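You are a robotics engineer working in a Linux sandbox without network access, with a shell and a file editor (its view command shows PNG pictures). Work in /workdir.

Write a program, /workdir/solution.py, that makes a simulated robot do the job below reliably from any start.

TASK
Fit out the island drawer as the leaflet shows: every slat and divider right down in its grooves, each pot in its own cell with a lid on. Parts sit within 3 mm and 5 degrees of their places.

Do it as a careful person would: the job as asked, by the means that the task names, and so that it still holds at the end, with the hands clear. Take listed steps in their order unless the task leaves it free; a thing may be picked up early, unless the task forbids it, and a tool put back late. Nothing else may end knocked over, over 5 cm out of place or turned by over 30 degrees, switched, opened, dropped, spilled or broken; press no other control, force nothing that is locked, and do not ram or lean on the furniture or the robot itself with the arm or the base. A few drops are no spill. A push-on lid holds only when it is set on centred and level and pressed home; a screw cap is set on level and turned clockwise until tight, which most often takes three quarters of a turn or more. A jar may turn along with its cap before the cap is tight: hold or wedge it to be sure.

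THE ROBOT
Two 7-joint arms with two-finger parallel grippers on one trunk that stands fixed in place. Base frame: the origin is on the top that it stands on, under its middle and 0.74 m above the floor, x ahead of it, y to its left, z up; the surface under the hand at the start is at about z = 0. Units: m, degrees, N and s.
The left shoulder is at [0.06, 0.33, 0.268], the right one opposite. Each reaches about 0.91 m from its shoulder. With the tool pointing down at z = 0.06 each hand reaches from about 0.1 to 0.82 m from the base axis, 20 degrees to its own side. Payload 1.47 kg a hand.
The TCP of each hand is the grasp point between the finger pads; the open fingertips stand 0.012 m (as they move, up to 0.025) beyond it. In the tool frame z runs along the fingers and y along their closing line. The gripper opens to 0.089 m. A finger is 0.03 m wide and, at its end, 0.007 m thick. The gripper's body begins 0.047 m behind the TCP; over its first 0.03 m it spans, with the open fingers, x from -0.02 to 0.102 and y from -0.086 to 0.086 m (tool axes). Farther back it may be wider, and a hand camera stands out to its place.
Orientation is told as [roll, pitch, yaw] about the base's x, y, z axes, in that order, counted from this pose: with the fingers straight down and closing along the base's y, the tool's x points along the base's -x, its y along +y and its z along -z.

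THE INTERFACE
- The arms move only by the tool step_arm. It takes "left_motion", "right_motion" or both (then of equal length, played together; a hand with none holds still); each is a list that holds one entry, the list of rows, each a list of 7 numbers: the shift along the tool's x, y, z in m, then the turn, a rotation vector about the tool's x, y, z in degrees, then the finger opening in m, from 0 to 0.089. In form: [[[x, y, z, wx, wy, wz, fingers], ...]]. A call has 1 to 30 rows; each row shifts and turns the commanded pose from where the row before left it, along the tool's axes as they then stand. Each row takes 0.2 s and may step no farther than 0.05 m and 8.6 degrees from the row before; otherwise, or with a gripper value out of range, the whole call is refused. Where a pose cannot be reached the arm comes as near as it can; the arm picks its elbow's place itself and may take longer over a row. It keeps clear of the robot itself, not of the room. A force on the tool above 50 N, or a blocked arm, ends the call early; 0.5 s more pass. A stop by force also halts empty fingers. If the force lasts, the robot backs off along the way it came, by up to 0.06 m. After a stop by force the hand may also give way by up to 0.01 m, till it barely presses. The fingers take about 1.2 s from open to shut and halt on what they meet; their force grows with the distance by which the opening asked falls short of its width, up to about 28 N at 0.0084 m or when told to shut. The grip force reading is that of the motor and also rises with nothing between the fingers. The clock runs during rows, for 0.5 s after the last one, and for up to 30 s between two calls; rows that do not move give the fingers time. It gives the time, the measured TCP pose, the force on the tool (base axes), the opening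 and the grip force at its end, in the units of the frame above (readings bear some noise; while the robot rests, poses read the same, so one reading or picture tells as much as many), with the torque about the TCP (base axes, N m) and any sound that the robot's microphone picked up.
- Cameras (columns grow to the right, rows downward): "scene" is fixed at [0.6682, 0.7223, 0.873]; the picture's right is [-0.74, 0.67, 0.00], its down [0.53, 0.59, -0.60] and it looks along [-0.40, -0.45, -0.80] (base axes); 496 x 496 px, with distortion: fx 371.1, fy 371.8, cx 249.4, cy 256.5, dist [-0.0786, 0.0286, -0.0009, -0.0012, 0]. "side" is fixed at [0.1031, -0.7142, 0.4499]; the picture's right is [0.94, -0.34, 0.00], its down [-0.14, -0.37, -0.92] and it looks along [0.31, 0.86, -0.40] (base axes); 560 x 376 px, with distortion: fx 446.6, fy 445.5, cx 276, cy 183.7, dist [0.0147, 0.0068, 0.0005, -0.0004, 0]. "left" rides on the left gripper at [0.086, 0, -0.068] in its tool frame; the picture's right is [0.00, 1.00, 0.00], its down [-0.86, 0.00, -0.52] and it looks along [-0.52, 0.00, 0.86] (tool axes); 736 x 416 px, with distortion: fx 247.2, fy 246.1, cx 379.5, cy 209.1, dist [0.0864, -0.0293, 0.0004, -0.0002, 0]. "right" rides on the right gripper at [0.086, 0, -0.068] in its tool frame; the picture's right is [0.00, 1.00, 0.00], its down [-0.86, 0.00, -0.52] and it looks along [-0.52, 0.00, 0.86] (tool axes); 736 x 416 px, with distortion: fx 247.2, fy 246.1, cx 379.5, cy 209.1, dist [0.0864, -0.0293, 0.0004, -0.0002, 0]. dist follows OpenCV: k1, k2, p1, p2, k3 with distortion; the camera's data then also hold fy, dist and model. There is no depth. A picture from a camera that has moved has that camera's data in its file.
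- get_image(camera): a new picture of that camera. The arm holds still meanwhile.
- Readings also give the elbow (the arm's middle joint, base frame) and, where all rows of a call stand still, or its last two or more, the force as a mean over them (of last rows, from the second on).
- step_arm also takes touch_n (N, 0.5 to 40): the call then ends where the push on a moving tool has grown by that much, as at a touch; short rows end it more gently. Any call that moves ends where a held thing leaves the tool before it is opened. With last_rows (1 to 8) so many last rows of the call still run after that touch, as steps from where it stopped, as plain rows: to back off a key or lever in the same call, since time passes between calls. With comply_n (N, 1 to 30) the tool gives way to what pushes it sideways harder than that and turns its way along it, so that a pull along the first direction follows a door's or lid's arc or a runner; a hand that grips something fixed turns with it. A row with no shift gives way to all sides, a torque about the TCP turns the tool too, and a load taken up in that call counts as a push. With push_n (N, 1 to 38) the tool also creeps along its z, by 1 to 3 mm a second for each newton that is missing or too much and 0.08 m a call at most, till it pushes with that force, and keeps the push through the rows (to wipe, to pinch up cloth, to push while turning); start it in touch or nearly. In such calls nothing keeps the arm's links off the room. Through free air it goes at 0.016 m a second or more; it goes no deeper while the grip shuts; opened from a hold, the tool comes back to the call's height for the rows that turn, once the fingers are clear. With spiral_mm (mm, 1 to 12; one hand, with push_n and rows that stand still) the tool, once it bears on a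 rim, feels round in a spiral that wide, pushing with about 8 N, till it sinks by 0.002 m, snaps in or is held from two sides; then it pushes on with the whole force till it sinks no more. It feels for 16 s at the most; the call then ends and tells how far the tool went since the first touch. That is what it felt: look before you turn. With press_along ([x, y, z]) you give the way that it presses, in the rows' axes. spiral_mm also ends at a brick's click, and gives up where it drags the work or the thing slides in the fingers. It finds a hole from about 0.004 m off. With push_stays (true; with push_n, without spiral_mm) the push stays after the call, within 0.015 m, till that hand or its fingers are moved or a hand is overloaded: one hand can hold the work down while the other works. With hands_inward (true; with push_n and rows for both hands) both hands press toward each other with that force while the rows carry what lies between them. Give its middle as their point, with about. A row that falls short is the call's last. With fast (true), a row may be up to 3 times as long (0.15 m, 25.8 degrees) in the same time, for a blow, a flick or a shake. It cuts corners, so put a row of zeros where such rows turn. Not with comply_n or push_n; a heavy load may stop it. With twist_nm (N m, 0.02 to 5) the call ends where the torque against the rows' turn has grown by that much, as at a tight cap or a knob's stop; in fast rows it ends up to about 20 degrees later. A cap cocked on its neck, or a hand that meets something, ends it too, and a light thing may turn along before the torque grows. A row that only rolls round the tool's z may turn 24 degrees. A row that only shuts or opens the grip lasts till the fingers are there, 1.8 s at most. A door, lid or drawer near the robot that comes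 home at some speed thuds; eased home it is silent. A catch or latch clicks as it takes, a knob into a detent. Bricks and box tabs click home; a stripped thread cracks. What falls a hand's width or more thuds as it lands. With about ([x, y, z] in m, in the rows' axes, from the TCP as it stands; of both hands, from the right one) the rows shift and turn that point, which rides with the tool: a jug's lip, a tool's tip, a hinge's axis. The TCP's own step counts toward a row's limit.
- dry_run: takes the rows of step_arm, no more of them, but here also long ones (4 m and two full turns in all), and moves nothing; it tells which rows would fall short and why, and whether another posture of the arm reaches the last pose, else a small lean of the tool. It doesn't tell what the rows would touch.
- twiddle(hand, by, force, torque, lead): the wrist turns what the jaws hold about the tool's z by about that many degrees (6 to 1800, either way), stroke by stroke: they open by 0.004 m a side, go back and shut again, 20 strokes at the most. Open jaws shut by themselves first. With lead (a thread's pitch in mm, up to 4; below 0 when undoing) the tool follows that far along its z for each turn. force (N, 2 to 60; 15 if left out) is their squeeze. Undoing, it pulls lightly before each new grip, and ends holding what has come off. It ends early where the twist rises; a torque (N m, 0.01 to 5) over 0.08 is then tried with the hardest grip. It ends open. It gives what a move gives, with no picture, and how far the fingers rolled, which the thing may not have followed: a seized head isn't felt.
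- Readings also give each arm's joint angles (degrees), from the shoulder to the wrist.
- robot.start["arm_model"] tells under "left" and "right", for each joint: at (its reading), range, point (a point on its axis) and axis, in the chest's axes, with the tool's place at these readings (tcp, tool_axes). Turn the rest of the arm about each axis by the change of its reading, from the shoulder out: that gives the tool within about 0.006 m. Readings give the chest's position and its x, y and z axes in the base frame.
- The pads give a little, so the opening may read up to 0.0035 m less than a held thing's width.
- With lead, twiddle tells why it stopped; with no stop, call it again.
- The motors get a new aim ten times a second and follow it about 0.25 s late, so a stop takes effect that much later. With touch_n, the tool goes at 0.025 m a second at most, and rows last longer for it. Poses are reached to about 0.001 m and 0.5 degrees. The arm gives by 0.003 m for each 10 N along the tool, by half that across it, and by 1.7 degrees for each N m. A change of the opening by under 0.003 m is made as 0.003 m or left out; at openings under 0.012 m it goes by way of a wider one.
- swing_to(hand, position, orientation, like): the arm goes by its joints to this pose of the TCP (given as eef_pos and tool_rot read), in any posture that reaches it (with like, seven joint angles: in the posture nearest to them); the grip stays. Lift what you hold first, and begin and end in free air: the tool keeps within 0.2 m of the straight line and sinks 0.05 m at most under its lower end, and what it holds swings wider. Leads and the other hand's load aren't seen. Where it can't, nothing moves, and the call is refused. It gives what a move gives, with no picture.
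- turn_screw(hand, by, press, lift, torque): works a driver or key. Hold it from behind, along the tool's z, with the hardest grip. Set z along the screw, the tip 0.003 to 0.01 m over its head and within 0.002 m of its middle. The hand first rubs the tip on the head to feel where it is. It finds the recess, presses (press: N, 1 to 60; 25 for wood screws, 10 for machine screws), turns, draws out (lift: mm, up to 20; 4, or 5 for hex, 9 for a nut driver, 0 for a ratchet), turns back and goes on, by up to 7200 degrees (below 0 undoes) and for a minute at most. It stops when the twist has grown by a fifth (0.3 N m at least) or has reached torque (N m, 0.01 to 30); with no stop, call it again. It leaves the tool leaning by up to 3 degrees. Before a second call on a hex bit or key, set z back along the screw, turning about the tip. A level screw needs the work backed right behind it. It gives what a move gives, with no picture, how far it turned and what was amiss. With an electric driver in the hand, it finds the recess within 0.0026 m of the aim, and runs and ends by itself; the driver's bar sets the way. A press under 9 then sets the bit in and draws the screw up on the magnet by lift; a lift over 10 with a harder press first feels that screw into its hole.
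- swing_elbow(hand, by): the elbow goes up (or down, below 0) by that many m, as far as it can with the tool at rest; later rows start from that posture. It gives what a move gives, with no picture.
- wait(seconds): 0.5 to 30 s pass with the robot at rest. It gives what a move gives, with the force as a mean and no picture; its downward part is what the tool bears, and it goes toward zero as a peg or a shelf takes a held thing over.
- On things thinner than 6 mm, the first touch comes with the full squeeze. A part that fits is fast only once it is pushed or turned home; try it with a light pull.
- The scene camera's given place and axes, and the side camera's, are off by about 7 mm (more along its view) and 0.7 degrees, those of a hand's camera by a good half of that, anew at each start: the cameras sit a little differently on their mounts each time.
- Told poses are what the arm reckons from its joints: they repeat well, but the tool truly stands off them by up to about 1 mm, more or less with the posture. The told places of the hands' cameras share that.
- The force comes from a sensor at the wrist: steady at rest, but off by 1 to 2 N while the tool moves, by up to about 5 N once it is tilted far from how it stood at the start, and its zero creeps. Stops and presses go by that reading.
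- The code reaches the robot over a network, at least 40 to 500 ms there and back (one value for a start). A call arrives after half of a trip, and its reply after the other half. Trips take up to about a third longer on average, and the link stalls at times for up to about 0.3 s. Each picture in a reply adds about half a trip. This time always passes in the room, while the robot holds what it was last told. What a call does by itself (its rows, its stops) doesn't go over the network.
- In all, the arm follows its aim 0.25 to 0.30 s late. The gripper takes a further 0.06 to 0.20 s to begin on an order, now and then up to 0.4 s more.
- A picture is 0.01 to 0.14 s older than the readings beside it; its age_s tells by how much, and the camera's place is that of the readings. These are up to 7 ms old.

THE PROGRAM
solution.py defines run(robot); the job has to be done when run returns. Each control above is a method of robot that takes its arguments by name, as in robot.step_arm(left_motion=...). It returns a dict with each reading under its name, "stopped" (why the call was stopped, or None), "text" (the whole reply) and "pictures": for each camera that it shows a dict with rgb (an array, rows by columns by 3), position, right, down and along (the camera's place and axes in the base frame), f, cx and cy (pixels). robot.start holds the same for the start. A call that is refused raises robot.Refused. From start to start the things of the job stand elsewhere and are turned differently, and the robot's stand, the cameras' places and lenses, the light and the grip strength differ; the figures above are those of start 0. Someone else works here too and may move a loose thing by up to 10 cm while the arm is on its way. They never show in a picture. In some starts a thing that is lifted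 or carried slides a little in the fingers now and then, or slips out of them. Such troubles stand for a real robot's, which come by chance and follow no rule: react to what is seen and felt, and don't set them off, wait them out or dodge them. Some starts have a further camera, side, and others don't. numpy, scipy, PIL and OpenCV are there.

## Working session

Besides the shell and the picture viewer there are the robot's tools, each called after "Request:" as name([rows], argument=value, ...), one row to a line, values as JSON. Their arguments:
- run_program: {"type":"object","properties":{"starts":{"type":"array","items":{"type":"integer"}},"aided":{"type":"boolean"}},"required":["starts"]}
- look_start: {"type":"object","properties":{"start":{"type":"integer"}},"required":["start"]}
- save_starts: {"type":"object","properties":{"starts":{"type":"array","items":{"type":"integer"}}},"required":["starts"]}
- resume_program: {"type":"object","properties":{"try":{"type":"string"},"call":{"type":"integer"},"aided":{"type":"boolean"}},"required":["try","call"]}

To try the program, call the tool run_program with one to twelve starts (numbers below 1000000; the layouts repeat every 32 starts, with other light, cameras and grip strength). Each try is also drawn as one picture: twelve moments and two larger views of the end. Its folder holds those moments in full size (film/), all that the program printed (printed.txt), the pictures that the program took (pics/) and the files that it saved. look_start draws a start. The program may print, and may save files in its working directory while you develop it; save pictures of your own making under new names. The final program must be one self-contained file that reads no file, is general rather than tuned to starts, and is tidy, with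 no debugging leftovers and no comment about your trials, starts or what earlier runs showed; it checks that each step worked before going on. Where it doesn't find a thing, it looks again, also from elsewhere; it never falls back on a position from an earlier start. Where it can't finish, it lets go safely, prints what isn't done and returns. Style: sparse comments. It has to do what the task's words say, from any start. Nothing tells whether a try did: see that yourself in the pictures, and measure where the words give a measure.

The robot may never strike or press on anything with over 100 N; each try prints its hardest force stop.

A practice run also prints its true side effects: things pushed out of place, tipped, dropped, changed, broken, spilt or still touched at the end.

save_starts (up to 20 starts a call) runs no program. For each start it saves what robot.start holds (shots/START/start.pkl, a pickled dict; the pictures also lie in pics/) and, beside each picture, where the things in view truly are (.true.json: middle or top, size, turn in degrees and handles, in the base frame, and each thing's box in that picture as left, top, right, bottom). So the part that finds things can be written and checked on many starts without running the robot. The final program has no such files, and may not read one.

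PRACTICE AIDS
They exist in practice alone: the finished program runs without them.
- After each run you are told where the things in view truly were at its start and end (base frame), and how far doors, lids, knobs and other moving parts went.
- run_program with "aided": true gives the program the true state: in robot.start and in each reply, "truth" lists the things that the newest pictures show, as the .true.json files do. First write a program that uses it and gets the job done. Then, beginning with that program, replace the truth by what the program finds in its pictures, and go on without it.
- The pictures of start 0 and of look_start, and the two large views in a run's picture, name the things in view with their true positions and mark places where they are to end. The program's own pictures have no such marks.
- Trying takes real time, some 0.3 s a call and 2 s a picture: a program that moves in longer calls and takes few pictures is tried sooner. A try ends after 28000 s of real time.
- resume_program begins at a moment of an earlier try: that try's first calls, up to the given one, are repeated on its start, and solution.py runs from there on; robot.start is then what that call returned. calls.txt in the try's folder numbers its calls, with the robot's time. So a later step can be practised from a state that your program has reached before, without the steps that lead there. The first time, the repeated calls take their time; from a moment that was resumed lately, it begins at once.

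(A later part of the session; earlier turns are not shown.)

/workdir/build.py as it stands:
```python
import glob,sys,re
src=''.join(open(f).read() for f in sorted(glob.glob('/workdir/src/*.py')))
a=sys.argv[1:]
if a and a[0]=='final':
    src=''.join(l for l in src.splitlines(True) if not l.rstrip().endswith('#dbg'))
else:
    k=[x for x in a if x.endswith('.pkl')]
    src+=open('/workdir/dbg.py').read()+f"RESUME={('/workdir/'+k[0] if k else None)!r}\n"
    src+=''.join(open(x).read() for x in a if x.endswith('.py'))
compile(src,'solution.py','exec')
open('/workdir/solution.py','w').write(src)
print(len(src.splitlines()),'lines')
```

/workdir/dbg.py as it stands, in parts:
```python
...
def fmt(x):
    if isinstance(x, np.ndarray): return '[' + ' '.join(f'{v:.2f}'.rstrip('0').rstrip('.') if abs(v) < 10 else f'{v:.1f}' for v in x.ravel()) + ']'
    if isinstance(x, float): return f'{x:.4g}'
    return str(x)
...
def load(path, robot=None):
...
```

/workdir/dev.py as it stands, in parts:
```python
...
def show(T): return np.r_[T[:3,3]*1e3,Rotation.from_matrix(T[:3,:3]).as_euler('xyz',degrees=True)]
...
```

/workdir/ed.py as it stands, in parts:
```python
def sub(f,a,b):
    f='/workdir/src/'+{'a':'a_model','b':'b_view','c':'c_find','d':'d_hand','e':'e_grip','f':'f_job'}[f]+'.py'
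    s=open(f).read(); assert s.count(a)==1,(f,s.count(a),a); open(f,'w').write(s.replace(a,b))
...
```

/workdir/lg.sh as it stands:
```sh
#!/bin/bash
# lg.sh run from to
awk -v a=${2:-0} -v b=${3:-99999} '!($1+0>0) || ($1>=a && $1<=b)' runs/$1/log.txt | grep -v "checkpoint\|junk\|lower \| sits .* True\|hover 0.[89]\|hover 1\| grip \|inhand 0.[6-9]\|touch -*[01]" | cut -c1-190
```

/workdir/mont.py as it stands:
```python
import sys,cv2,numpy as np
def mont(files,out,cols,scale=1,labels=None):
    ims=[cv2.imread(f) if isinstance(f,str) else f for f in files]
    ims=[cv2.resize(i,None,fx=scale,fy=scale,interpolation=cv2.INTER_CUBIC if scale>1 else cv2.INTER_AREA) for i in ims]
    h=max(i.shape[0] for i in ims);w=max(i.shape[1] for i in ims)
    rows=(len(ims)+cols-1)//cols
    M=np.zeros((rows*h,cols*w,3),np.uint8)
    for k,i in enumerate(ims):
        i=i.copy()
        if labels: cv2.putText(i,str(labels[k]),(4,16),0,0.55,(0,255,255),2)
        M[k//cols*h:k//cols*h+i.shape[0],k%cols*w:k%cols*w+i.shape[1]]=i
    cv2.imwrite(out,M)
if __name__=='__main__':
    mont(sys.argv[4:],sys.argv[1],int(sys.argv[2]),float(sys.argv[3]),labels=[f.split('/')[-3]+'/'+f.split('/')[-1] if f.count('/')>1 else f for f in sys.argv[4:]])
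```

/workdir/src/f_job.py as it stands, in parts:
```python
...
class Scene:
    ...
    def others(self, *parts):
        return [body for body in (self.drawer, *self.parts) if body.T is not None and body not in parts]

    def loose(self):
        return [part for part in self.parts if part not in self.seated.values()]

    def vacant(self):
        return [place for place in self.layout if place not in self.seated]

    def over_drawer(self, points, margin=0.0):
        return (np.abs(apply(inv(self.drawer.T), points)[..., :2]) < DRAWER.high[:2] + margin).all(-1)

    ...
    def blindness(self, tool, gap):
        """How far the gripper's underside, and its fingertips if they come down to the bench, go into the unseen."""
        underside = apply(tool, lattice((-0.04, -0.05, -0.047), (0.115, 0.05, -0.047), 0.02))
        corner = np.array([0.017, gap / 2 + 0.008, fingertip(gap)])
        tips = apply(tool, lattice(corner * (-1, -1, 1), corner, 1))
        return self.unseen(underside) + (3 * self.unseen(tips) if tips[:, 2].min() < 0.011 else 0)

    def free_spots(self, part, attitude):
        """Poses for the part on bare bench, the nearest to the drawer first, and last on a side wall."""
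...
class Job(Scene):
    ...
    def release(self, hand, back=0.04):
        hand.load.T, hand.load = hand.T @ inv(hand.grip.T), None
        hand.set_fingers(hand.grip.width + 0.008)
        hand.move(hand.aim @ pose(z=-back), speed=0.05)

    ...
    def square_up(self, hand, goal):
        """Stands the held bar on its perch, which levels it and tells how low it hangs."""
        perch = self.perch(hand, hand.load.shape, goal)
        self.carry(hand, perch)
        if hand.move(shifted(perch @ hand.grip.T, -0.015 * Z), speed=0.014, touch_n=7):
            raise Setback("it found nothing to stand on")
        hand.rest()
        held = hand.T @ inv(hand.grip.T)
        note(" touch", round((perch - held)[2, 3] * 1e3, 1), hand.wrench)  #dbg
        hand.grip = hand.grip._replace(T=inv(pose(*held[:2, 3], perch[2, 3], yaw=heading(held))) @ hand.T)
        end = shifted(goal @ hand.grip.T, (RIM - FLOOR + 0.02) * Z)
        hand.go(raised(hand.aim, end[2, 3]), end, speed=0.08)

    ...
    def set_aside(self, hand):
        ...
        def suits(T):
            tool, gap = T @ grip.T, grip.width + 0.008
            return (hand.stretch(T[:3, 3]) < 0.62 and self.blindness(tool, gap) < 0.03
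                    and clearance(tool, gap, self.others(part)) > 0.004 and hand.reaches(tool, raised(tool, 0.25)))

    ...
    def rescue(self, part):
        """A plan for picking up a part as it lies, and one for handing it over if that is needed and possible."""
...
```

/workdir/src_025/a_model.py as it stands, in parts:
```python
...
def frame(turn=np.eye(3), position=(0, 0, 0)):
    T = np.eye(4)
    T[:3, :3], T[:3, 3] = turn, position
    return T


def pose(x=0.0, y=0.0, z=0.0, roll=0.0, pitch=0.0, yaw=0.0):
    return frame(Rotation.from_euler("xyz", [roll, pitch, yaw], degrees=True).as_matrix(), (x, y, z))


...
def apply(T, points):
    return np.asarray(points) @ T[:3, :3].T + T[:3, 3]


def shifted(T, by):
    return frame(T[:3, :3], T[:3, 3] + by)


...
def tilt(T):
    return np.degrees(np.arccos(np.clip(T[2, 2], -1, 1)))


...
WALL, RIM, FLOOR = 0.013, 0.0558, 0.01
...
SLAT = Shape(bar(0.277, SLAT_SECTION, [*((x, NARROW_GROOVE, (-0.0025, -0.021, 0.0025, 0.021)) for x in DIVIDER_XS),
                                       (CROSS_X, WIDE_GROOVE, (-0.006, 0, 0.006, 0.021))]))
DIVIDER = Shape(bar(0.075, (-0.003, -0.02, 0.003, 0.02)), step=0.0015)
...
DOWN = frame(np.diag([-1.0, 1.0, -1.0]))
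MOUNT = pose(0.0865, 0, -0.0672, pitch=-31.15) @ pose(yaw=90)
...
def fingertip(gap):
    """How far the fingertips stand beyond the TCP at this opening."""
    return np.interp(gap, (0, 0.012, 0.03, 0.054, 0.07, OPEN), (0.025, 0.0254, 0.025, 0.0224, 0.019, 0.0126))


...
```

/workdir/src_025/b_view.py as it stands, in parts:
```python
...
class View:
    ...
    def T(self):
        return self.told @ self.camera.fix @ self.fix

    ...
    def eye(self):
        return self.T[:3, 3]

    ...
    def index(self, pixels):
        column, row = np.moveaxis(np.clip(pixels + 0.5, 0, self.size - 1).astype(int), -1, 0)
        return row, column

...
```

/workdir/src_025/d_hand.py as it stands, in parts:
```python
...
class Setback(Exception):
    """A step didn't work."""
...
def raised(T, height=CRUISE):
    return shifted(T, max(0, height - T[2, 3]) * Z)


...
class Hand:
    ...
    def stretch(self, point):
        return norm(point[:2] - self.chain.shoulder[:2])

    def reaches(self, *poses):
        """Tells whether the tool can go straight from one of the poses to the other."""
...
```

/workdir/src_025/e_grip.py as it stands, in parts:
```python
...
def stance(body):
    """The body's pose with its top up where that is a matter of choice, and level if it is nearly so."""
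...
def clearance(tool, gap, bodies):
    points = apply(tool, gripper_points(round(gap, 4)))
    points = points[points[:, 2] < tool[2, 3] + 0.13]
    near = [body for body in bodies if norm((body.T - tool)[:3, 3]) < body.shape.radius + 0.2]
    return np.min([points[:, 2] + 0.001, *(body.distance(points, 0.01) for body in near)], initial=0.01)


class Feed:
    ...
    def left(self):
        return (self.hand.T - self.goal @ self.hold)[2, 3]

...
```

```bash
cd /workdir && sed -n '250,253p' runs/026_start115/calls.txt | cut -c1-220; cat > t42.py <<'E'
from t39 import *
d='runs/'+sys.argv[1]; out=[]
for f in sorted(glob.glob(d+'/pics/*t.json'),key=lambda f:int(f.split('/')[-1].split('_')[0])):
    p=json.load(open(f)); T=frame(np.array([p['right'],p['down'],p['along']]).T,p['position'])@inv(MOUNT); n=int(f.split('/')[-1].split('_')[0])
    if T[2,3]<.125 and int(sys.argv[2])<n<int(sys.argv[3]): out.append(f"{f.split('/')[-1][:-5][:6]}({T[0,3]*1e3:.0f},{T[1,3]*1e3:.0f},{T[2,3]*1e3:.0f})")
print(' '.join(out))
E
python3 t42.py 026_start115 250 760; echo; python3 t42.py 026_start120 560 720; echo;  python3 t42.py 026_start125 630 850
```

```text
250 453.9 s step_arm
251 455.4 s wait
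252 456.5 s wait
253 459.6 s step_arm
279_le(241,16,93) 293_le(232,383,119) 317_le(211,-111,101) 474_le(210,-68,101) 511_le(522,478,96) 524_le(281,209,121) 549_ri(207,-153,101) 587_le(210,-26,99) 637_le(403,-71,113) 665_le(317,17,114) 694_le(393,23,114) 723_le(301,-114,114)

565_le(396,20,114) 594_le(304,-86,115) 623_le(377,-48,114) 664_le(517,15,89) 692_le(344,-159,89)

643_le(486,-23,89) 671_le(355,-249,90) 699_ri(601,-141,89) 727_ri(510,-221,89)
```

```bash
cd /workdir && sed -i 's/T\[2,3\]<.125/T[2,3]<float(sys.argv[4])/' t42.py && python3 t42.py 026_start115 310 480 .5; python3 - <<'E'
import cv2,glob,numpy as np
fs=[f for f in sorted(glob.glob('/workdir/runs/026_start115/pics/*left.png')) if 317<=int(f.split('/')[-1][:3])<470][:4]
im=[cv2.resize(cv2.imread(f)[110:400,190:570],None,fx=1.5,fy=1.5,interpolation=cv2.INTER_CUBIC) for f in fs]
cv2.imwrite('/workdir/tmp/m115.png',np.vstack([np.hstack(im[i:i+2]) for i in (0,2)]))
E
```

```text
311_le(217,373,160) 314_le(210,-110,180) 317_le(211,-111,101) 331_le(330,373,137) 355_le(330,373,138) 377_le(329,372,149) 406_le(519,471,216) 409_le(521,471,216) 412_le(522,473,216) 416_le(519,473,216) 420_ri(348,-120,283) 423_ri(375,-118,283) 426_ri(378,-85,283) 429_ri(345,-82,283) 433_le(338,530,283) 436_le(365,532,283) 440_le(368,565,283) 443_le(335,568,283) 446_le(332,235,282) 449_le(365,232,283) 452_le(368,265,283) 455_le(335,268,283) 458_le(321,250,187) 461_le(320,252,187) 464_le(319,250,187) 468_le(320,249,187) 471_le(211,-68,180) 474_le(210,-68,101)
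```

View /workdir/tmp/m115.png

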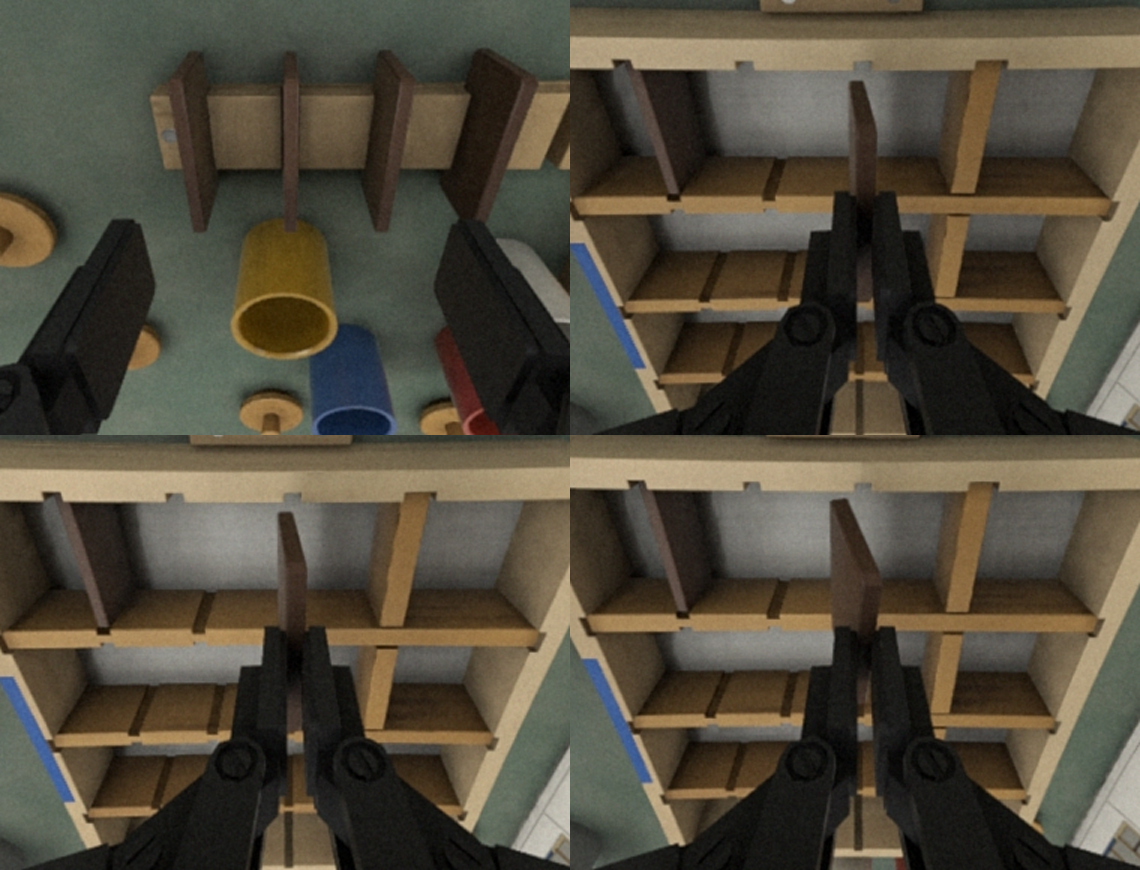

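```bash
cd /workdir && cat > tmp/p4.py <<'E'
from ed import *
sub('f','''        end = shifted(goal @ hand.grip.T, (RIM - FLOOR + 0.02) * Z)
''','''        tips = apply(hand.grip.T, [(x, 0, fingertip(hand.grip.width)) for x in (-0.01, 0.01)])
        if tips[:, 2].min() > hand.load.shape.high[2] - 0.003:
            raise Setback("it has slid down to the fingertips")
        end = shifted(goal @ hand.grip.T, (RIM - FLOOR + 0.02) * Z)
''')
E
grep -q "slid down to" src/f_job.py || PYTHONPATH=. python3 tmp/p4.py
cat > x6.py <<'E'

SHALLOW = {2: 0.0225, 4: 0.017, 6: 0.0175, 8: 0.0168}
_take = Job.take
def _shallow_take(job, hand, part, grip, extra=()):
    by = SHALLOW.pop(job.layout.index(job.vacant()[0]), 0)
    _take(job, hand, part, grip._replace(T=grip.T @ pose(z=-by)), extra)
    hand.grip = hand.grip._replace(T=hand.grip.T @ pose(z=by))
Job.take = _shallow_take
E
python3 build.py x6.py
```

```text
1758 lines
```

Request:
run_program(starts=[115,118], aided=true)

```text
start 115: the program ran to its end; ended at 1782 s after 973 calls; force stops 0; side effects: none; picture: runs/028_start115/film.png
truly, at the start (base frame, m): cross slat middle [0.332, 0.577, 0.025], turned 0.0 degrees; grooved slat middle [0.33, 0.485, 0.025], turned 0.0 degrees; grooved slat middle [0.33, 0.531, 0.025], turned -180.0 degrees; grooved slat middle [0.33, 0.623, 0.025], turned 0.0 degrees; walnut divider middle [0.21, 0.015, 0.024], turned 0.0 degrees; walnut divider middle [0.21, -0.027, 0.024], turned 0.0 degrees; walnut divider middle [0.21, -0.069, 0.024], turned 0.0 degrees; walnut divider middle [0.21, -0.111, 0.024], turned 0.0 degrees; walnut divider middle [0.21, -0.153, 0.024], turned 0.0 degrees; blue spice pot middle [0.403, -0.07, 0.027], turned -97.0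 degrees; oak pot lid middle [0.276, -0.273, 0.013], turned -96.0 degrees; white spice pot middle [0.317, 0.018, 0.027], turned -84.0 degrees; oak pot lid middle [0.387, -0.231, 0.013], turned -58.0 degrees; red spice pot middle [0.394, 0.023, 0.027], turned -86.0 degrees; oak pot lid middle [0.495, 0.028, 0.013], turned -104.0 degrees; yellow spice pot middle [0.302, -0.114, 0.027], turned -53.0 degrees
truly, at the end (base frame, m): cross slat middle [0.383, 0.25, 0.031], turned -90.0 degrees; grooved slat middle [0.32, 0.332, 0.031], turned 0.0 degrees; grooved slat middle [0.32, 0.25, 0.031], turned 0.0 degrees; grooved slat middle [0.32, 0.168, 0.031], turned 0.0 degrees; walnut divider middle [0.231, 0.373, 0.03], turned 90.0 degrees; walnut divider middle [0.33, 0.373, 0.03], turned 90.0 degrees; walnut divider middle [0.281, 0.209, 0.03], turned -90.0 degrees; walnut divider middle [0.33, 0.126, 0.03], turned 90.0 degrees; walnut divider middle [0.232, 0.126, 0.03], turned -90.0 degrees; blue spice pot middle [0.422, 0.374, 0.037], turned -96.0 degrees; oak pot lid middle [0.422, 0.21, 0.07], turned -96.0 degrees; white spice pot middle [0.421, 0.291, 0.037], turned -84.0 degrees; oak pot lid middle [0.422, 0.127, 0.07], turned -58.0 degrees; red spice pot middle [0.422, 0.21, 0.037], turned -176.0 degrees; oak pot lid middle [0.422, 0.373, 0.07], turned -104.0 degrees; yellow spice pot middle [0.422, 0.127, 0.037], turned -53.0 degrees
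cross slat: it slipped out of the fingers
grooved slat: it has slid down to the fingertips
grooved slat: the fingers met something
divider: the fingers missed it
divider: the fingers missed it
The drawer is fitted out.

start 118: the program ran to its end; ended at 2132 s after 1025 calls; force stops 0; side effects: none; picture: runs/028_start118/film.png
truly, at the start (base frame, m): cross slat middle [0.382, 0.577, 0.025], turned 0.0 degrees; grooved slat middle [0.301, 0.449, 0.021], turned -178.0 degrees; grooved slat middle [0.38, 0.531, 0.025], turned -180.0 degrees; grooved slat middle [0.364, 0.721, 0.021], turned -177.0 degrees; walnut divider middle [0.26, 0.015, 0.024], turned 0.0 degrees; walnut divider middle [0.26, -0.027, 0.024], turned 0.0 degrees; walnut divider middle [0.26, -0.069, 0.024], turned 0.0 degrees; walnut divider middle [0.26, -0.111, 0.024], turned 0.0 degrees; walnut divider middle [0.26, -0.153, 0.024], turned 0.0 degrees; blue spice pot middle [0.457, -0.101, 0.027], turned -80.0 degrees; oak pot lid middle [0.476, -0.176, 0.013], turned -91.0 degrees; white spice pot middle [0.364, 0.011, 0.027], turned -101.0 degrees; oak pot lid middle [0.288, -0.297, 0.013], turned 24.0 degrees; red spice pot middle [0.446, 0.003, 0.027], turned -114.0 degrees; oak pot lid middle [0.585, 0.004, 0.013], turned -59.0 degrees; yellow spice pot middle [0.356, -0.076, 0.027], turned -91.0 degrees
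truly, at the end (base frame, m): cross slat middle [0.433, 0.25, 0.031], turned -90.0 degrees; grooved slat middle [0.37, 0.332, 0.031], turned 0.0 degrees; grooved slat middle [0.37, 0.251, 0.031], turned 0.0 degrees; grooved slat middle [0.37, 0.168, 0.031], turned 0.0 degrees; walnut divider middle [0.38, 0.127, 0.03], turned -90.0 degrees; walnut divider middle [0.282, 0.373, 0.03], turned -90.0 degrees; walnut divider middle [0.38, 0.373, 0.03], turned -90.0 degrees; walnut divider middle [0.282, 0.127, 0.03], turned 90.0 degrees; walnut divider middle [0.331, 0.209, 0.03], turned -90.0 degrees; blue spice pot middle [0.472, 0.373, 0.037], turned -79.0 degrees; oak pot lid middle [0.472, 0.291, 0.07], turned -91.0 degrees; white spice pot middle [0.473, 0.291, 0.037], turned -13.0 degrees; oak pot lid middle [0.473, 0.128, 0.07], turned 24.0 degrees; red spice pot middle [0.472, 0.209, 0.037], turned -115.0 degrees; oak pot lid middle [0.473, 0.373, 0.07], turned -59.0 degrees; yellow spice pot middle [0.473, 0.128, 0.037], turned -90.0 degrees
grooved slat: it has slid down to the fingertips
grooved slat: it slipped out of the fingers
divider: it slipped out of the fingers
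divider: the fingers missed it
divider: the fingers missed it
The drawer is fitted out.
```

```bash
cd /workdir && python3 sum.py 028
```

```text
start115 works 4: 84#0 it slipped out of the fingers [332.9 576.7 104.3 179.9 -0.1  | 161#1 slid -3.6 | 196#2 slid -22.2 | 196#2 it has slid down to the fingertips [320.2 414 | 196#2 ASIDE [546.4 571.1 21.0 0 0 90.0] | 198#2 SOUND ['heard: thud'] | 297#2 HANDOVER grooved slat left [580.3 573.3 6.05  | 323#2 ASIDE False | 344#2 HANDOVER grooved slat left [367.5 3.13 59.9 8 | 355#2 the fingers met something [366.5 3.8 115.7 17 | 369#2 HANDOVER grooved slat left [367.4 3.34 60.2 8 | 395#2 ASIDE [319.5 85.4 76.8 0 0 179.9] | 445#3 3works | 487#4 slid -14.7 | 490#4 inhand1 0.66 -7.11,-0.0 true[0.5 -0.2 0.2] | 558#6 the fingers missed it [208.0 -111.6 113.3 -17 | 587#6 slid -6.7 | 657#8 the fingers missed it [211.9 -84.9 111.3 -165 | 718 sits#6 0.76 [0.13, -0.35, 4.49] | OK 1782 1442 166
start118 works 2: 172#2 slid -22.5 | 172#2 it has slid down to the fingertips [369.2 414 | 172#2 ASIDE [174.8 23.2 21.0 0 0 -90.0] | 290#3 it slipped out of the fingers [301.5 448.9 97.0 -179.9 -0.1  | 414#4 it slipped out of the fingers [339.4 83.2 130.4 -180.0 -0.2  | 530#5 slid -8.7 | 565#6 the fingers missed it [262.6 -110.5 113.8 179 | 649#7 HANDOVER divider right [315.8 -29.0 2.56 -89. | 662#7 the fingers missed it [302.5 -27.4 82.0 179.5 | 675#7 HANDOVER divider right [313.9 -28.8 3.84 89.7 | 701#7 ASIDE [199.6 -1.73 20.0 0 0 90.0] | 894 sits#6 0.82 [0.11, -0.11, 2.6] | OK 2132 1556 138
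slat 12 min 0.82 mean [0.13 0.1  0.  ] std [0.38 0.27 0.4 ]
div 12 min 0.69 mean [0.01 0.01 0.67] std [0.1  0.27 0.7 ]
pot 10 min 0.84 mean [0.11 0.1  0.16] std [0.31 0.36 0.2 ]
lid 10 min 0.83 mean [0.21 0.21 0.86] std [0.45 0.49 0.35]
```

```bash
cd /workdir && awk '/^### /{n=$2} n>=195 && n<=201' runs/028_start115/raw.txt | grep -E "^###|left_eef_pos|left_finger_gap|heard|topped" | cut -c1-130 | tr '\n' ' ' | sed 's/###/\n/g'; echo; ./lg.sh 028_start115 199 215 | head -5; ./lg.sh 028_start118 405 432 | head; grep -h "touch" runs/0{13,15,16,19,20,23,25,27}_*/log.txt | awk '$2=="touch" && $3<-2.5{print -$3}' | sort -n | tr '\n' ' '; grep -h " touch" runs/0{13,15,16,19,20,23,25,27}_*/log.txt | wc -l
```

```text
 195 wait {'seconds': 1}  left_eef_pos: [0.3202, 0.4149, 0.1204] left_finger_gap: 0.0119 
 196 wait {'seconds': 0.5}  left_eef_pos: [0.3202, 0.4149, 0.1204] left_finger_gap: 0.0119 
 197 step_arm {'left_motion': ([-0.0, 0.0, -0.0279, -0.0, 0.0, 0.0], 3, 0.0)}  left_eef_pos: [0.3203, 0.4147, 0.1483] left_finger_gap: 0.0119 
 198 step_arm {'left_motion': ([0.1803, 0.1348, -0.0003, -0.1339, 0.0017, -89.9999], 23, 0.0)}  left_eef_pos: [0.5456, 0.5713, 0.1486] left_finger_gap: 0.0 heard: thud stopped in row 23 (left hand): the held thing left the tool; the commanded pose is now the measured one 
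 199 wait {'seconds': 1}  left_eef_pos: [0.5453, 0.5712, 0.1485] left_finger_gap: 0.0 
 200 swing_to {'hand': 'left', 'position': [0.545159639924126, 0.5689774081524777, 0.21635843750358366], 'orientation': [0.0, 1 left_eef_pos: [0.5457, 0.569, 0.2169] left_finger_gap: 0.0 
 201 step_arm {'left_motion': ([0.0, 0.0, 0.0, 0.0, 0.0, -0.0], 3, 0.089)}  left_eef_pos: [0.5452, 0.569, 0.2164] left_finger_gap: 0.0889 
212 found grooved slat False 0.89 [580.3 573.3 6.05 89.7 0.17 92.7] true[-0.3 0.7 -0] tilt90
413 STOP stopped in row 13 (left hand): the held thing left the tool; the commanded pose is now the measured one
414 SETBACK it slipped out of the fingers [339.4 83.2 130.4 -180.0 -0.2 -109.1] true[-79.2 -67.7 -80.0]
428 found divider False 0.86 [315.9 -28.6 3.92 89.9 -0.35 84.0] true[-1.9 -0.4 -0.9] tilt90
2.8 2.9 2.9 2.9 3.4 3.4 3.4 3.5 3.6 3.9 4.2 4.2 4.3 4.5 4.9 5 5 5 5.1 5.1 5.3 5.3 5.3 5.7 6.2 7.1 7.7 7.9 9.3 9.3 9.4 14.5 14.6 17.4 19.5 21.4 477
```

```bash
cd /workdir && cat > tmp/p5.py <<'E'
from ed import *
sub('f','''            raise Setback("it has slid down to the fingertips")
''','''            if hand.load.shape is not DIVIDER:  # a divider is too thin to be left standing there
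                self.release(hand)
            raise Setback("it has slid down to the fingertips")
''')
E
grep -q "too thin to be left" src/f_job.py || PYTHONPATH=. python3 tmp/p5.py
sed -i 's/^SHALLOW = .*/SHALLOW = {0: 0.0224, 1: 0.0224, 2: 0.0224, 5: 0.0162}/' x6.py; python3 build.py x6.py
```

```text
1760 lines
```

Request:
run_program(starts=[116,121], aided=true)

```text
start 116: the program ran to its end; ended at 2486 s after 1271 calls; force stops 0; side effects: none; picture: runs/029_start116/film.png
truly, at the start (base frame, m): cross slat middle [0.332, 0.577, 0.025], turned 0.0 degrees; grooved slat middle [0.33, 0.485, 0.025], turned 0.0 degrees; grooved slat middle [0.33, 0.531, 0.025], turned -180.0 degrees; grooved slat middle [0.33, 0.623, 0.025], turned 0.0 degrees; walnut divider middle [0.21, 0.015, 0.024], turned 0.0 degrees; walnut divider middle [0.21, -0.027, 0.024], turned 0.0 degrees; walnut divider middle [0.21, -0.069, 0.024], turned 0.0 degrees; walnut divider middle [0.21, -0.111, 0.024], turned 0.0 degrees; walnut divider middle [0.21, -0.153, 0.024], turned 0.0 degrees; blue spice pot middle [0.386, -0.114, 0.027], turned -113.0 degrees; oak pot lid middle [0.296, -0.211, 0.013], turned -77.0 degrees; white spice pot middle [0.316, 0.023, 0.027], turned -89.0 degrees; oak pot lid middle [0.452, -0.267, 0.013], turned -129.0 degrees; red spice pot middle [0.39, 0.012, 0.027], turned -90.0 degrees; oak pot lid middle [0.466, 0.0, 0.013], turned 84.0 degrees; yellow spice pot middle [0.299, -0.082, 0.027], turned -90.0 degrees
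truly, at the end (base frame, m): cross slat middle [0.384, 0.25, 0.031], turned -90.0 degrees; grooved slat middle [0.32, 0.168, 0.031], turned 0.0 degrees; grooved slat middle [0.321, 0.25, 0.031], turned 0.0 degrees; grooved slat middle [0.321, 0.332, 0.031], turned 0.0 degrees; walnut divider middle [0.234, 0.374, 0.03], turned 90.0 degrees; walnut divider middle [0.332, 0.373, 0.03], turned 90.0 degrees; walnut divider middle [0.282, 0.209, 0.03], turned 89.0 degrees; walnut divider middle [0.33, 0.126, 0.03], turned -90.0 degrees; walnut divider middle [0.232, 0.128, 0.03], turned 90.0 degrees; blue spice pot middle [0.424, 0.373, 0.037], turned -113.0 degrees; oak pot lid middle [0.423, 0.373, 0.07], turned -77.0 degrees; white spice pot middle [0.423, 0.291, 0.037], turned 2.0 degrees; oak pot lid middle [0.422, 0.127, 0.07], turned -126.0 degrees; red spice pot middle [0.423, 0.209, 0.037], turned -1.0 degrees; oak pot lid middle [0.423, 0.291, 0.07], turned 83.0 degrees; yellow spice pot middle [0.422, 0.126, 0.037], turned -142.0 degrees
cross slat: it has slid down to the fingertips
grooved slat: it slipped out of the fingers
grooved slat: it has slid down to the fingertips
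grooved slat: the fingers met something
grooved slat: the fingers met something
grooved slat: the fingers met something
divider: the fingers missed it
yellow pot: it slipped out of the fingers
yellow pot: it slipped out of the fingers
The drawer is fitted out.

start 121: the program ran to its end; ended at 1548 s after 896 calls; force stops 0; side effects: none; picture: runs/029_start121/film.png
truly, at the start (base frame, m): cross slat middle [0.383, 0.577, 0.025], turned 1.0 degrees; grooved slat middle [0.38, 0.485, 0.025], turned 0.0 degrees; grooved slat middle [0.38, 0.531, 0.025], turned -180.0 degrees; grooved slat middle [0.38, 0.623, 0.025], turned 0.0 degrees; walnut divider middle [0.26, 0.015, 0.024], turned 0.0 degrees; walnut divider middle [0.26, -0.027, 0.024], turned 0.0 degrees; walnut divider middle [0.26, -0.069, 0.024], turned 0.0 degrees; walnut divider middle [0.26, -0.111, 0.024], turned 0.0 degrees; walnut divider middle [0.26, -0.153, 0.024], turned 0.0 degrees; blue spice pot middle [0.487, -0.076, 0.027], turned -106.0 degrees; oak pot lid middle [0.281, -0.239, 0.013], turned -50.0 degrees; white spice pot middle [0.345, 0.024, 0.027], turned -78.0 degrees; oak pot lid middle [0.444, -0.176, 0.013], turned -50.0 degrees; red spice pot middle [0.44, 0.023, 0.027], turned 62.0 degrees; oak pot lid middle [0.543, 0.011, 0.013], turned -92.0 degrees; yellow spice pot middle [0.386, -0.087, 0.027], turned -115.0 degrees
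truly, at the end (base frame, m): cross slat middle [0.432, 0.25, 0.031], turned 90.0 degrees; grooved slat middle [0.37, 0.25, 0.031], turned 0.0 degrees; grooved slat middle [0.37, 0.332, 0.031], turned 0.0 degrees; grooved slat middle [0.37, 0.168, 0.031], turned 0.0 degrees; walnut divider middle [0.282, 0.373, 0.03], turned 90.0 degrees; walnut divider middle [0.38, 0.127, 0.03], turned 90.0 degrees; walnut divider middle [0.282, 0.127, 0.03], turned -90.0 degrees; walnut divider middle [0.331, 0.209, 0.03], turned -90.0 degrees; walnut divider middle [0.38, 0.373, 0.03], turned -90.0 degrees; blue spice pot middle [0.472, 0.372, 0.037], turned -105.0 degrees; oak pot lid middle [0.472, 0.289, 0.07], turned -50.0 degrees; white spice pot middle [0.473, 0.29, 0.037], turned -77.0 degrees; oak pot lid middle [0.472, 0.208, 0.07], turned -50.0 degrees; red spice pot middle [0.472, 0.208, 0.037], turned 152.0 degrees; oak pot lid middle [0.472, 0.373, 0.07], turned -92.0 degrees; yellow spice pot middle [0.471, 0.127, 0.037], turned -114.0 degrees
grooved slat: it has slid down to the fingertips
grooved slat: it has slid down to the fingertips
divider: the fingers missed it
blue pot: it isn't where it was
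The drawer is fitted out.
```

```bash
cd /workdir && python3 sum.py 029
```

```text
start116 works 10: 87#0 slid -22.4 | 89#0 it has slid down to the fingertips [461.3 249 | 213#1 it slipped out of the fingers [404.1 216.5 126.1 -179.9 0.2  | 277#1 HANDOVER grooved slat left [392.7 228.4 59.2  | 302#1 ASIDE False | 374#2 slid -22.2 | 376#2 it has slid down to the fingertips [319.2 414 | 474#2 HANDOVER grooved slat right [372.0 -9.03 59.5 | 486#2 the fingers met something [334.4 -10.2 115.5  | 500#2 HANDOVER grooved slat right [372.1 -9.15 59.6 | 511#2 the fingers met something [371.5 -10.2 114.9  | 525#2 HANDOVER grooved slat right [371.9 -9.29 59.8 | 536#2 the fingers met something [408.8 -8.3 115.5 - | 550#2 HANDOVER grooved slat right [372.1 -9.06 60.0 | 576#2 ASIDE [546.4 446.5 21.0 0 0 90.0] | 617#3 inhand1 0.92 0.01,-3.66 true[0.2 0.3 -0.2] | 630#3 3works | 639#3 slid -3.3 | 642#3 inhand2 0.93 0.13,-0.4 true[0.8 -0 0.1] | 707#4 slid -4.6 | 743#5 the fingers missed it [210.4 -110.9 113.9 -18 | 807#6 slid -9.3 | 887#8 slid -4 | 1017#12 it slipped out of the fingers [299.6 -81.6 144.4 -179.9 -0.2 | 1030#12 HANDOVER yellow pot right [416.1 -235.3 25.9  | 1042#12 it slipped out of the fingers [411.3 -233.7 92.0 165.0 -1.7  | 1056#12 HANDOVER yellow pot right [430.7 -254.8 27.0  | 1082#12 ASIDE [546.4 446.5 27.0 0 0 -90.0] | OK 2486 1864 315
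start121 works 3: 88#0 slid -22.2 | 140#1 slid -22.3 | 142#1 it has slid down to the fingertips [369.2 85. | 255#2 slid -22 | 257#2 it has slid down to the fingertips [369.7 414 | 453#5 the fingers missed it [259.7 -26.4 112.6 179. | 557#7 inhand1 0.81 1.86,-1.44 true[-0.1 1.1 1.6] | 631#9 it isn't where it was [487.0 -75.9 113.8 179. | OK 1548 1106 111
slat 12 min 0.79 mean [ 0.11 -0.04 -0.08] std [0.69 0.4  0.37]
div 12 min 0.71 mean [ 0.01 -0.15  0.4 ] std [0.09 0.3  0.68]
pot 10 min 0.84 mean [-0.1  -0.14 -0.07] std [0.4  0.43 0.27]
lid 10 min 0.82 mean [ 0.04 -0.13  0.65] std [0.37 0.75 0.21]
```

```bash
cd /workdir && cat > t43.py <<'E'
import dev
from dev import *
dev.note=lambda *a:None
for d,n in(('029_start116',277),('028_start115',297),('029_start116',474)):
    job=load(glob.glob(f'runs/{d}/k{n:04d}_cp*.pkl')[0])['job']
    part=[p for p in job.loose() if p.shape is SLAT and p.T is not None and tilt(p.T)>30][0]; part.T=stance(part)
    plan,on=job.rescue(part); hand,grip=on.hand,on.grip
    print(d,n,plan.hand.side,fmt(show(part.T@plan.grip.T@DOWN).round()),plan.grip.width,plan.grip.room,'->',hand.side,fmt(show(grip.T@DOWN).round()))
    rows=[]
    for T in job.free_spots(part,np.eye(4)):
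        tool,gap=T@grip.T,grip.width+.008
        rows.append((*show(T)[[0,1,2,5]].round(),hand.stretch(T[:3,3]),job.blindness(tool,gap),clearance(tool,gap,job.others(part))*1e3,hand.reaches(tool,raised(tool,.25))))
    rows=np.array(rows); print(len(rows),(rows[:,4]<.62).sum()); print(rows[rows[:,4]<.62][-6:])
E
python3 t43.py; ./lg.sh 029_start116 376 410 | head -6; ./lg.sh 029_start116 474 487; awk '/^### /{n=$2} n>=483 && n<=486' runs/029_start116/raw.txt | grep -E "^###|right_eef_pos|right_ft|heard" | cut -c1-110 | tr '\n' ' ' | sed 's/###/\n/g'
```

```text
029_start116 277 left [385.0 245.0 70.0 -0 1 116.0] 0.042 0.007 -> right [-65.0 0 21.0 0 -12.0 0]
1154 2
[[ 320.     86.     77.      0.      0.49    0.06   10.      1.  ]
 [ 320.     86.     77.   -180.      0.49    0.13   10.      1.  ]]
028_start115 297 left [580.0 573.0 25.0 0 -0 -87.0] 0.042 0.007 -> right [-70.0 0 19.0 0 -24.0 0]
798 2
[[320.    85.    77.    -0.     0.49   0.06  10.     1.  ]
 [320.    85.    77.   180.     0.49   0.06  10.     1.  ]]
029_start116 474 right [335.0 -10.0 70.0 0 -0 -179.0] 0.042 0.007 -> left [-60.0 0 21.0 0 0 0]
1190 1006
[[ 422.    820.     21.      0.      0.61    0.67   10.      1.  ]
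 [ 422.    820.     21.    180.      0.61    0.83   10.      1.  ]
 [ 422.    820.     21.      0.      0.61    0.67   10.      1.  ]
 [ 422.    820.     21.    180.      0.61    0.83   10.      1.  ]
 [ 320.     86.     77.      0.      0.36    0.     10.      1.  ]
 [ 320.     86.     77.   -180.      0.36    0.04   10.      1.  ]]
376 SETBACK it has slid down to the fingertips [319.2 414.5 160.8 -179.8 -0.1 0.2] true[10.7 116.5 -51.8]
389 found grooved slat True 0.9 [319.8 414.4 77.2 -0.6 0.08 0.15] true[0.2 0.6 -0.2]
402 found divider True 0.79 [210.2 -26.8 24.4 0.6 0.11 -0] true[-0.3 -0.2 -0.4]
474 HANDOVER grooved slat right [372.0 -9.03 59.5 -89.5 -0.01 -178.7] [335.0 -9.79 70.2 0.5 -0.01 -178.7] 0.042
486 SETBACK the fingers met something [334.4 -10.2 115.5 178.9 0.4 0.9] true[0.3 0.3 0.5] tilt90

 483 step_arm {'right_motion': ([-0.0001, 0.0001, 0.0048, 0.0393, -0.0173, -0.0012], 1, 0.056)}  right_eef_pos: [0.335, -0.0096, 0.1158] right_ft_force: [0.6, 0.5, -0.1] right_ft_torque: [-0.09, 0.06, 0.02] 
 484 step_arm {'right_motion': ([0.0, -0.0, 0.045, 0.0, 0.0, -0.0], 10, 0.056), 'touch_n': 4}  right_eef_pos: [0.3348, -0.0099, 0.0757] right_ft_force: [0.4, 0.4, 0.5] right_ft_torque: [-0.12, 0.07, 0.02] 
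 485 step_arm {'right_motion': ([-0.0001, 0.0001, 0.0054, -0.1231, -0.0739, 0.101], 2, 0.056), 'touch_n': 4 right_eef_pos: [0.3355, -0.0093, 0.0753] right_ft_force: [1.2, 0.6, 1.5] right_ft_torque: [-0.06, 0.04, 0.02] 
 486 step_arm {'right_motion': ([-0.0007, 0.0004, -0.04, -0.6236, -0.3737, 0.2007], 5, 0.056)}  right_eef_pos: [0.3344, -0.0102, 0.1155] right_ft_force: [0.7, 0.8, -0.3] right_ft_torque: [-0.13, 0.08, 0.02] 
```

```bash
cd /workdir && cat > tmp/p6.py <<'E'
from ed import *
sub('f','''            return (hand.stretch(T[:3, 3]) < 0.62 and self.blindness(tool, gap) < 0.03
''','''            return (hand.stretch(T[:3, 3]) < 0.62 and (self.over_drawer(T[:3, 3]) or self.blindness(tool, gap) < 0.03)
''')
E
grep -q "or self.blindness(tool, gap) < 0.03" src/f_job.py || PYTHONPATH=. python3 tmp/p6.py; python3 build.py $(ls runs/029_start116/k0277_cp*.pkl)
```

```text
1752 lines
```

Request:
resume_program(try="029_start116", call=277, aided=true)

```text
start 116: the program ran to its end; ended at 1661 s after 640 calls; force stops 0; side effects: none; picture: runs/030_start116/film.png
truly, at the start (base frame, m): cross slat middle [0.332, 0.577, 0.025], turned 0.0 degrees; grooved slat middle [0.33, 0.485, 0.025], turned 0.0 degrees; grooved slat middle [0.33, 0.531, 0.025], turned -180.0 degrees; grooved slat middle [0.33, 0.623, 0.025], turned 0.0 degrees; walnut divider middle [0.21, 0.015, 0.024], turned 0.0 degrees; walnut divider middle [0.21, -0.027, 0.024], turned 0.0 degrees; walnut divider middle [0.21, -0.069, 0.024], turned 0.0 degrees; walnut divider middle [0.21, -0.111, 0.024], turned 0.0 degrees; walnut divider middle [0.21, -0.153, 0.024], turned 0.0 degrees; blue spice pot middle [0.386, -0.114, 0.027], turned -113.0 degrees;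 oak pot lid middle [0.296, -0.211, 0.013], turned -77.0 degrees; white spice pot middle [0.316, 0.023, 0.027], turned -89.0 degrees; oak pot lid middle [0.452, -0.267, 0.013], turned -129.0 degrees; red spice pot middle [0.39, 0.012, 0.027], turned -90.0 degrees; oak pot lid middle [0.466, 0.0, 0.013], turned 84.0 degrees; yellow spice pot middle [0.299, -0.082, 0.027], turned -90.0 degrees
truly, at the end (base frame, m): cross slat middle [0.384, 0.251, 0.031], turned -90.0 degrees; grooved slat middle [0.32, 0.251, 0.031], turned 0.0 degrees; grooved slat middle [0.321, 0.332, 0.031], turned 0.0 degrees; grooved slat middle [0.32, 0.169, 0.031], turned 0.0 degrees; walnut divider middle [0.233, 0.375, 0.03], turned 90.0 degrees; walnut divider middle [0.33, 0.374, 0.03], turned 90.0 degrees; walnut divider middle [0.281, 0.211, 0.03], turned -90.0 degrees; walnut divider middle [0.232, 0.127, 0.03], turned 90.0 degrees; walnut divider middle [0.33, 0.128, 0.03], turned -90.0 degrees; blue spice pot middle [0.423, 0.374, 0.037], turned -117.0 degrees; oak pot lid middle [0.422, 0.374, 0.07], turned -77.0 degrees; white spice pot middle [0.422, 0.291, 0.037], turned -89.0 degrees; oak pot lid middle [0.422, 0.128, 0.07], turned -129.0 degrees; red spice pot middle [0.422, 0.209, 0.037], turned 0.0 degrees; oak pot lid middle [0.422, 0.292, 0.07], turned 84.0 degrees; yellow spice pot middle [0.423, 0.127, 0.037], turned -91.0 degrees
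The drawer is fitted out.
```

```bash
cd /workdir && python3 sum.py 030 | head -1
```

```text
start116 works 7: 277# HANDOVER grooved slat left [392.7 228.4 59.2  | 302# ASIDE [319.7 85.6 76.8 0 0 0] | 514#5 3works | 524#5 slid -2.7 | 527#5 inhand2 0.95 1.24,-0.0 true[-0.1 -1.1 0.5] | 559#6 slid -6.1 | 634#8 slid -9 | OK 1661 1433 58
```

```bash
cd /workdir && rm -rf src_030 && cp -r src src_030 && python3 build.py final && cp solution.py tmp/final_030.py; grep -n "note(\|keep(\|dbg\|truth\|checkpoint\|tell(\|open(\|pickle\|SHALLOW" solution.py; awk 'length>120' solution.py | wc -l; grep -n "#" solution.py | grep -v -- "-----" | cut -c1-140; md5sum solution.py
```

```text
1590 lines
0
177:# In the drawer's frame x runs from the taped front to the back and y to the left.
221:# The leaflet's plan: columns count from the left and grooves from the front.
266:# Colours are strips in the plane of log(R/G) and log(B/G): the two ends, half the width and the range of brightness.
448:# How a thing may rest: its roll (None for any attitude), its leeway in a fit, how high it gets, the evidence it needs.
812:# T is the tool's pose in the part's frame, width what the fingers close on, room how far each stands off before,
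813:# and skew by how many degrees their closing turns the part.
1214:# The camera sees only one side of a held part, which shifts the fit along the tool's x.
1338:            if hand.load.shape is not DIVIDER:  # a divider is too thin to be left standing there
145aea8ec555e21eda6d2ef6f6d185f1  solution.py
```

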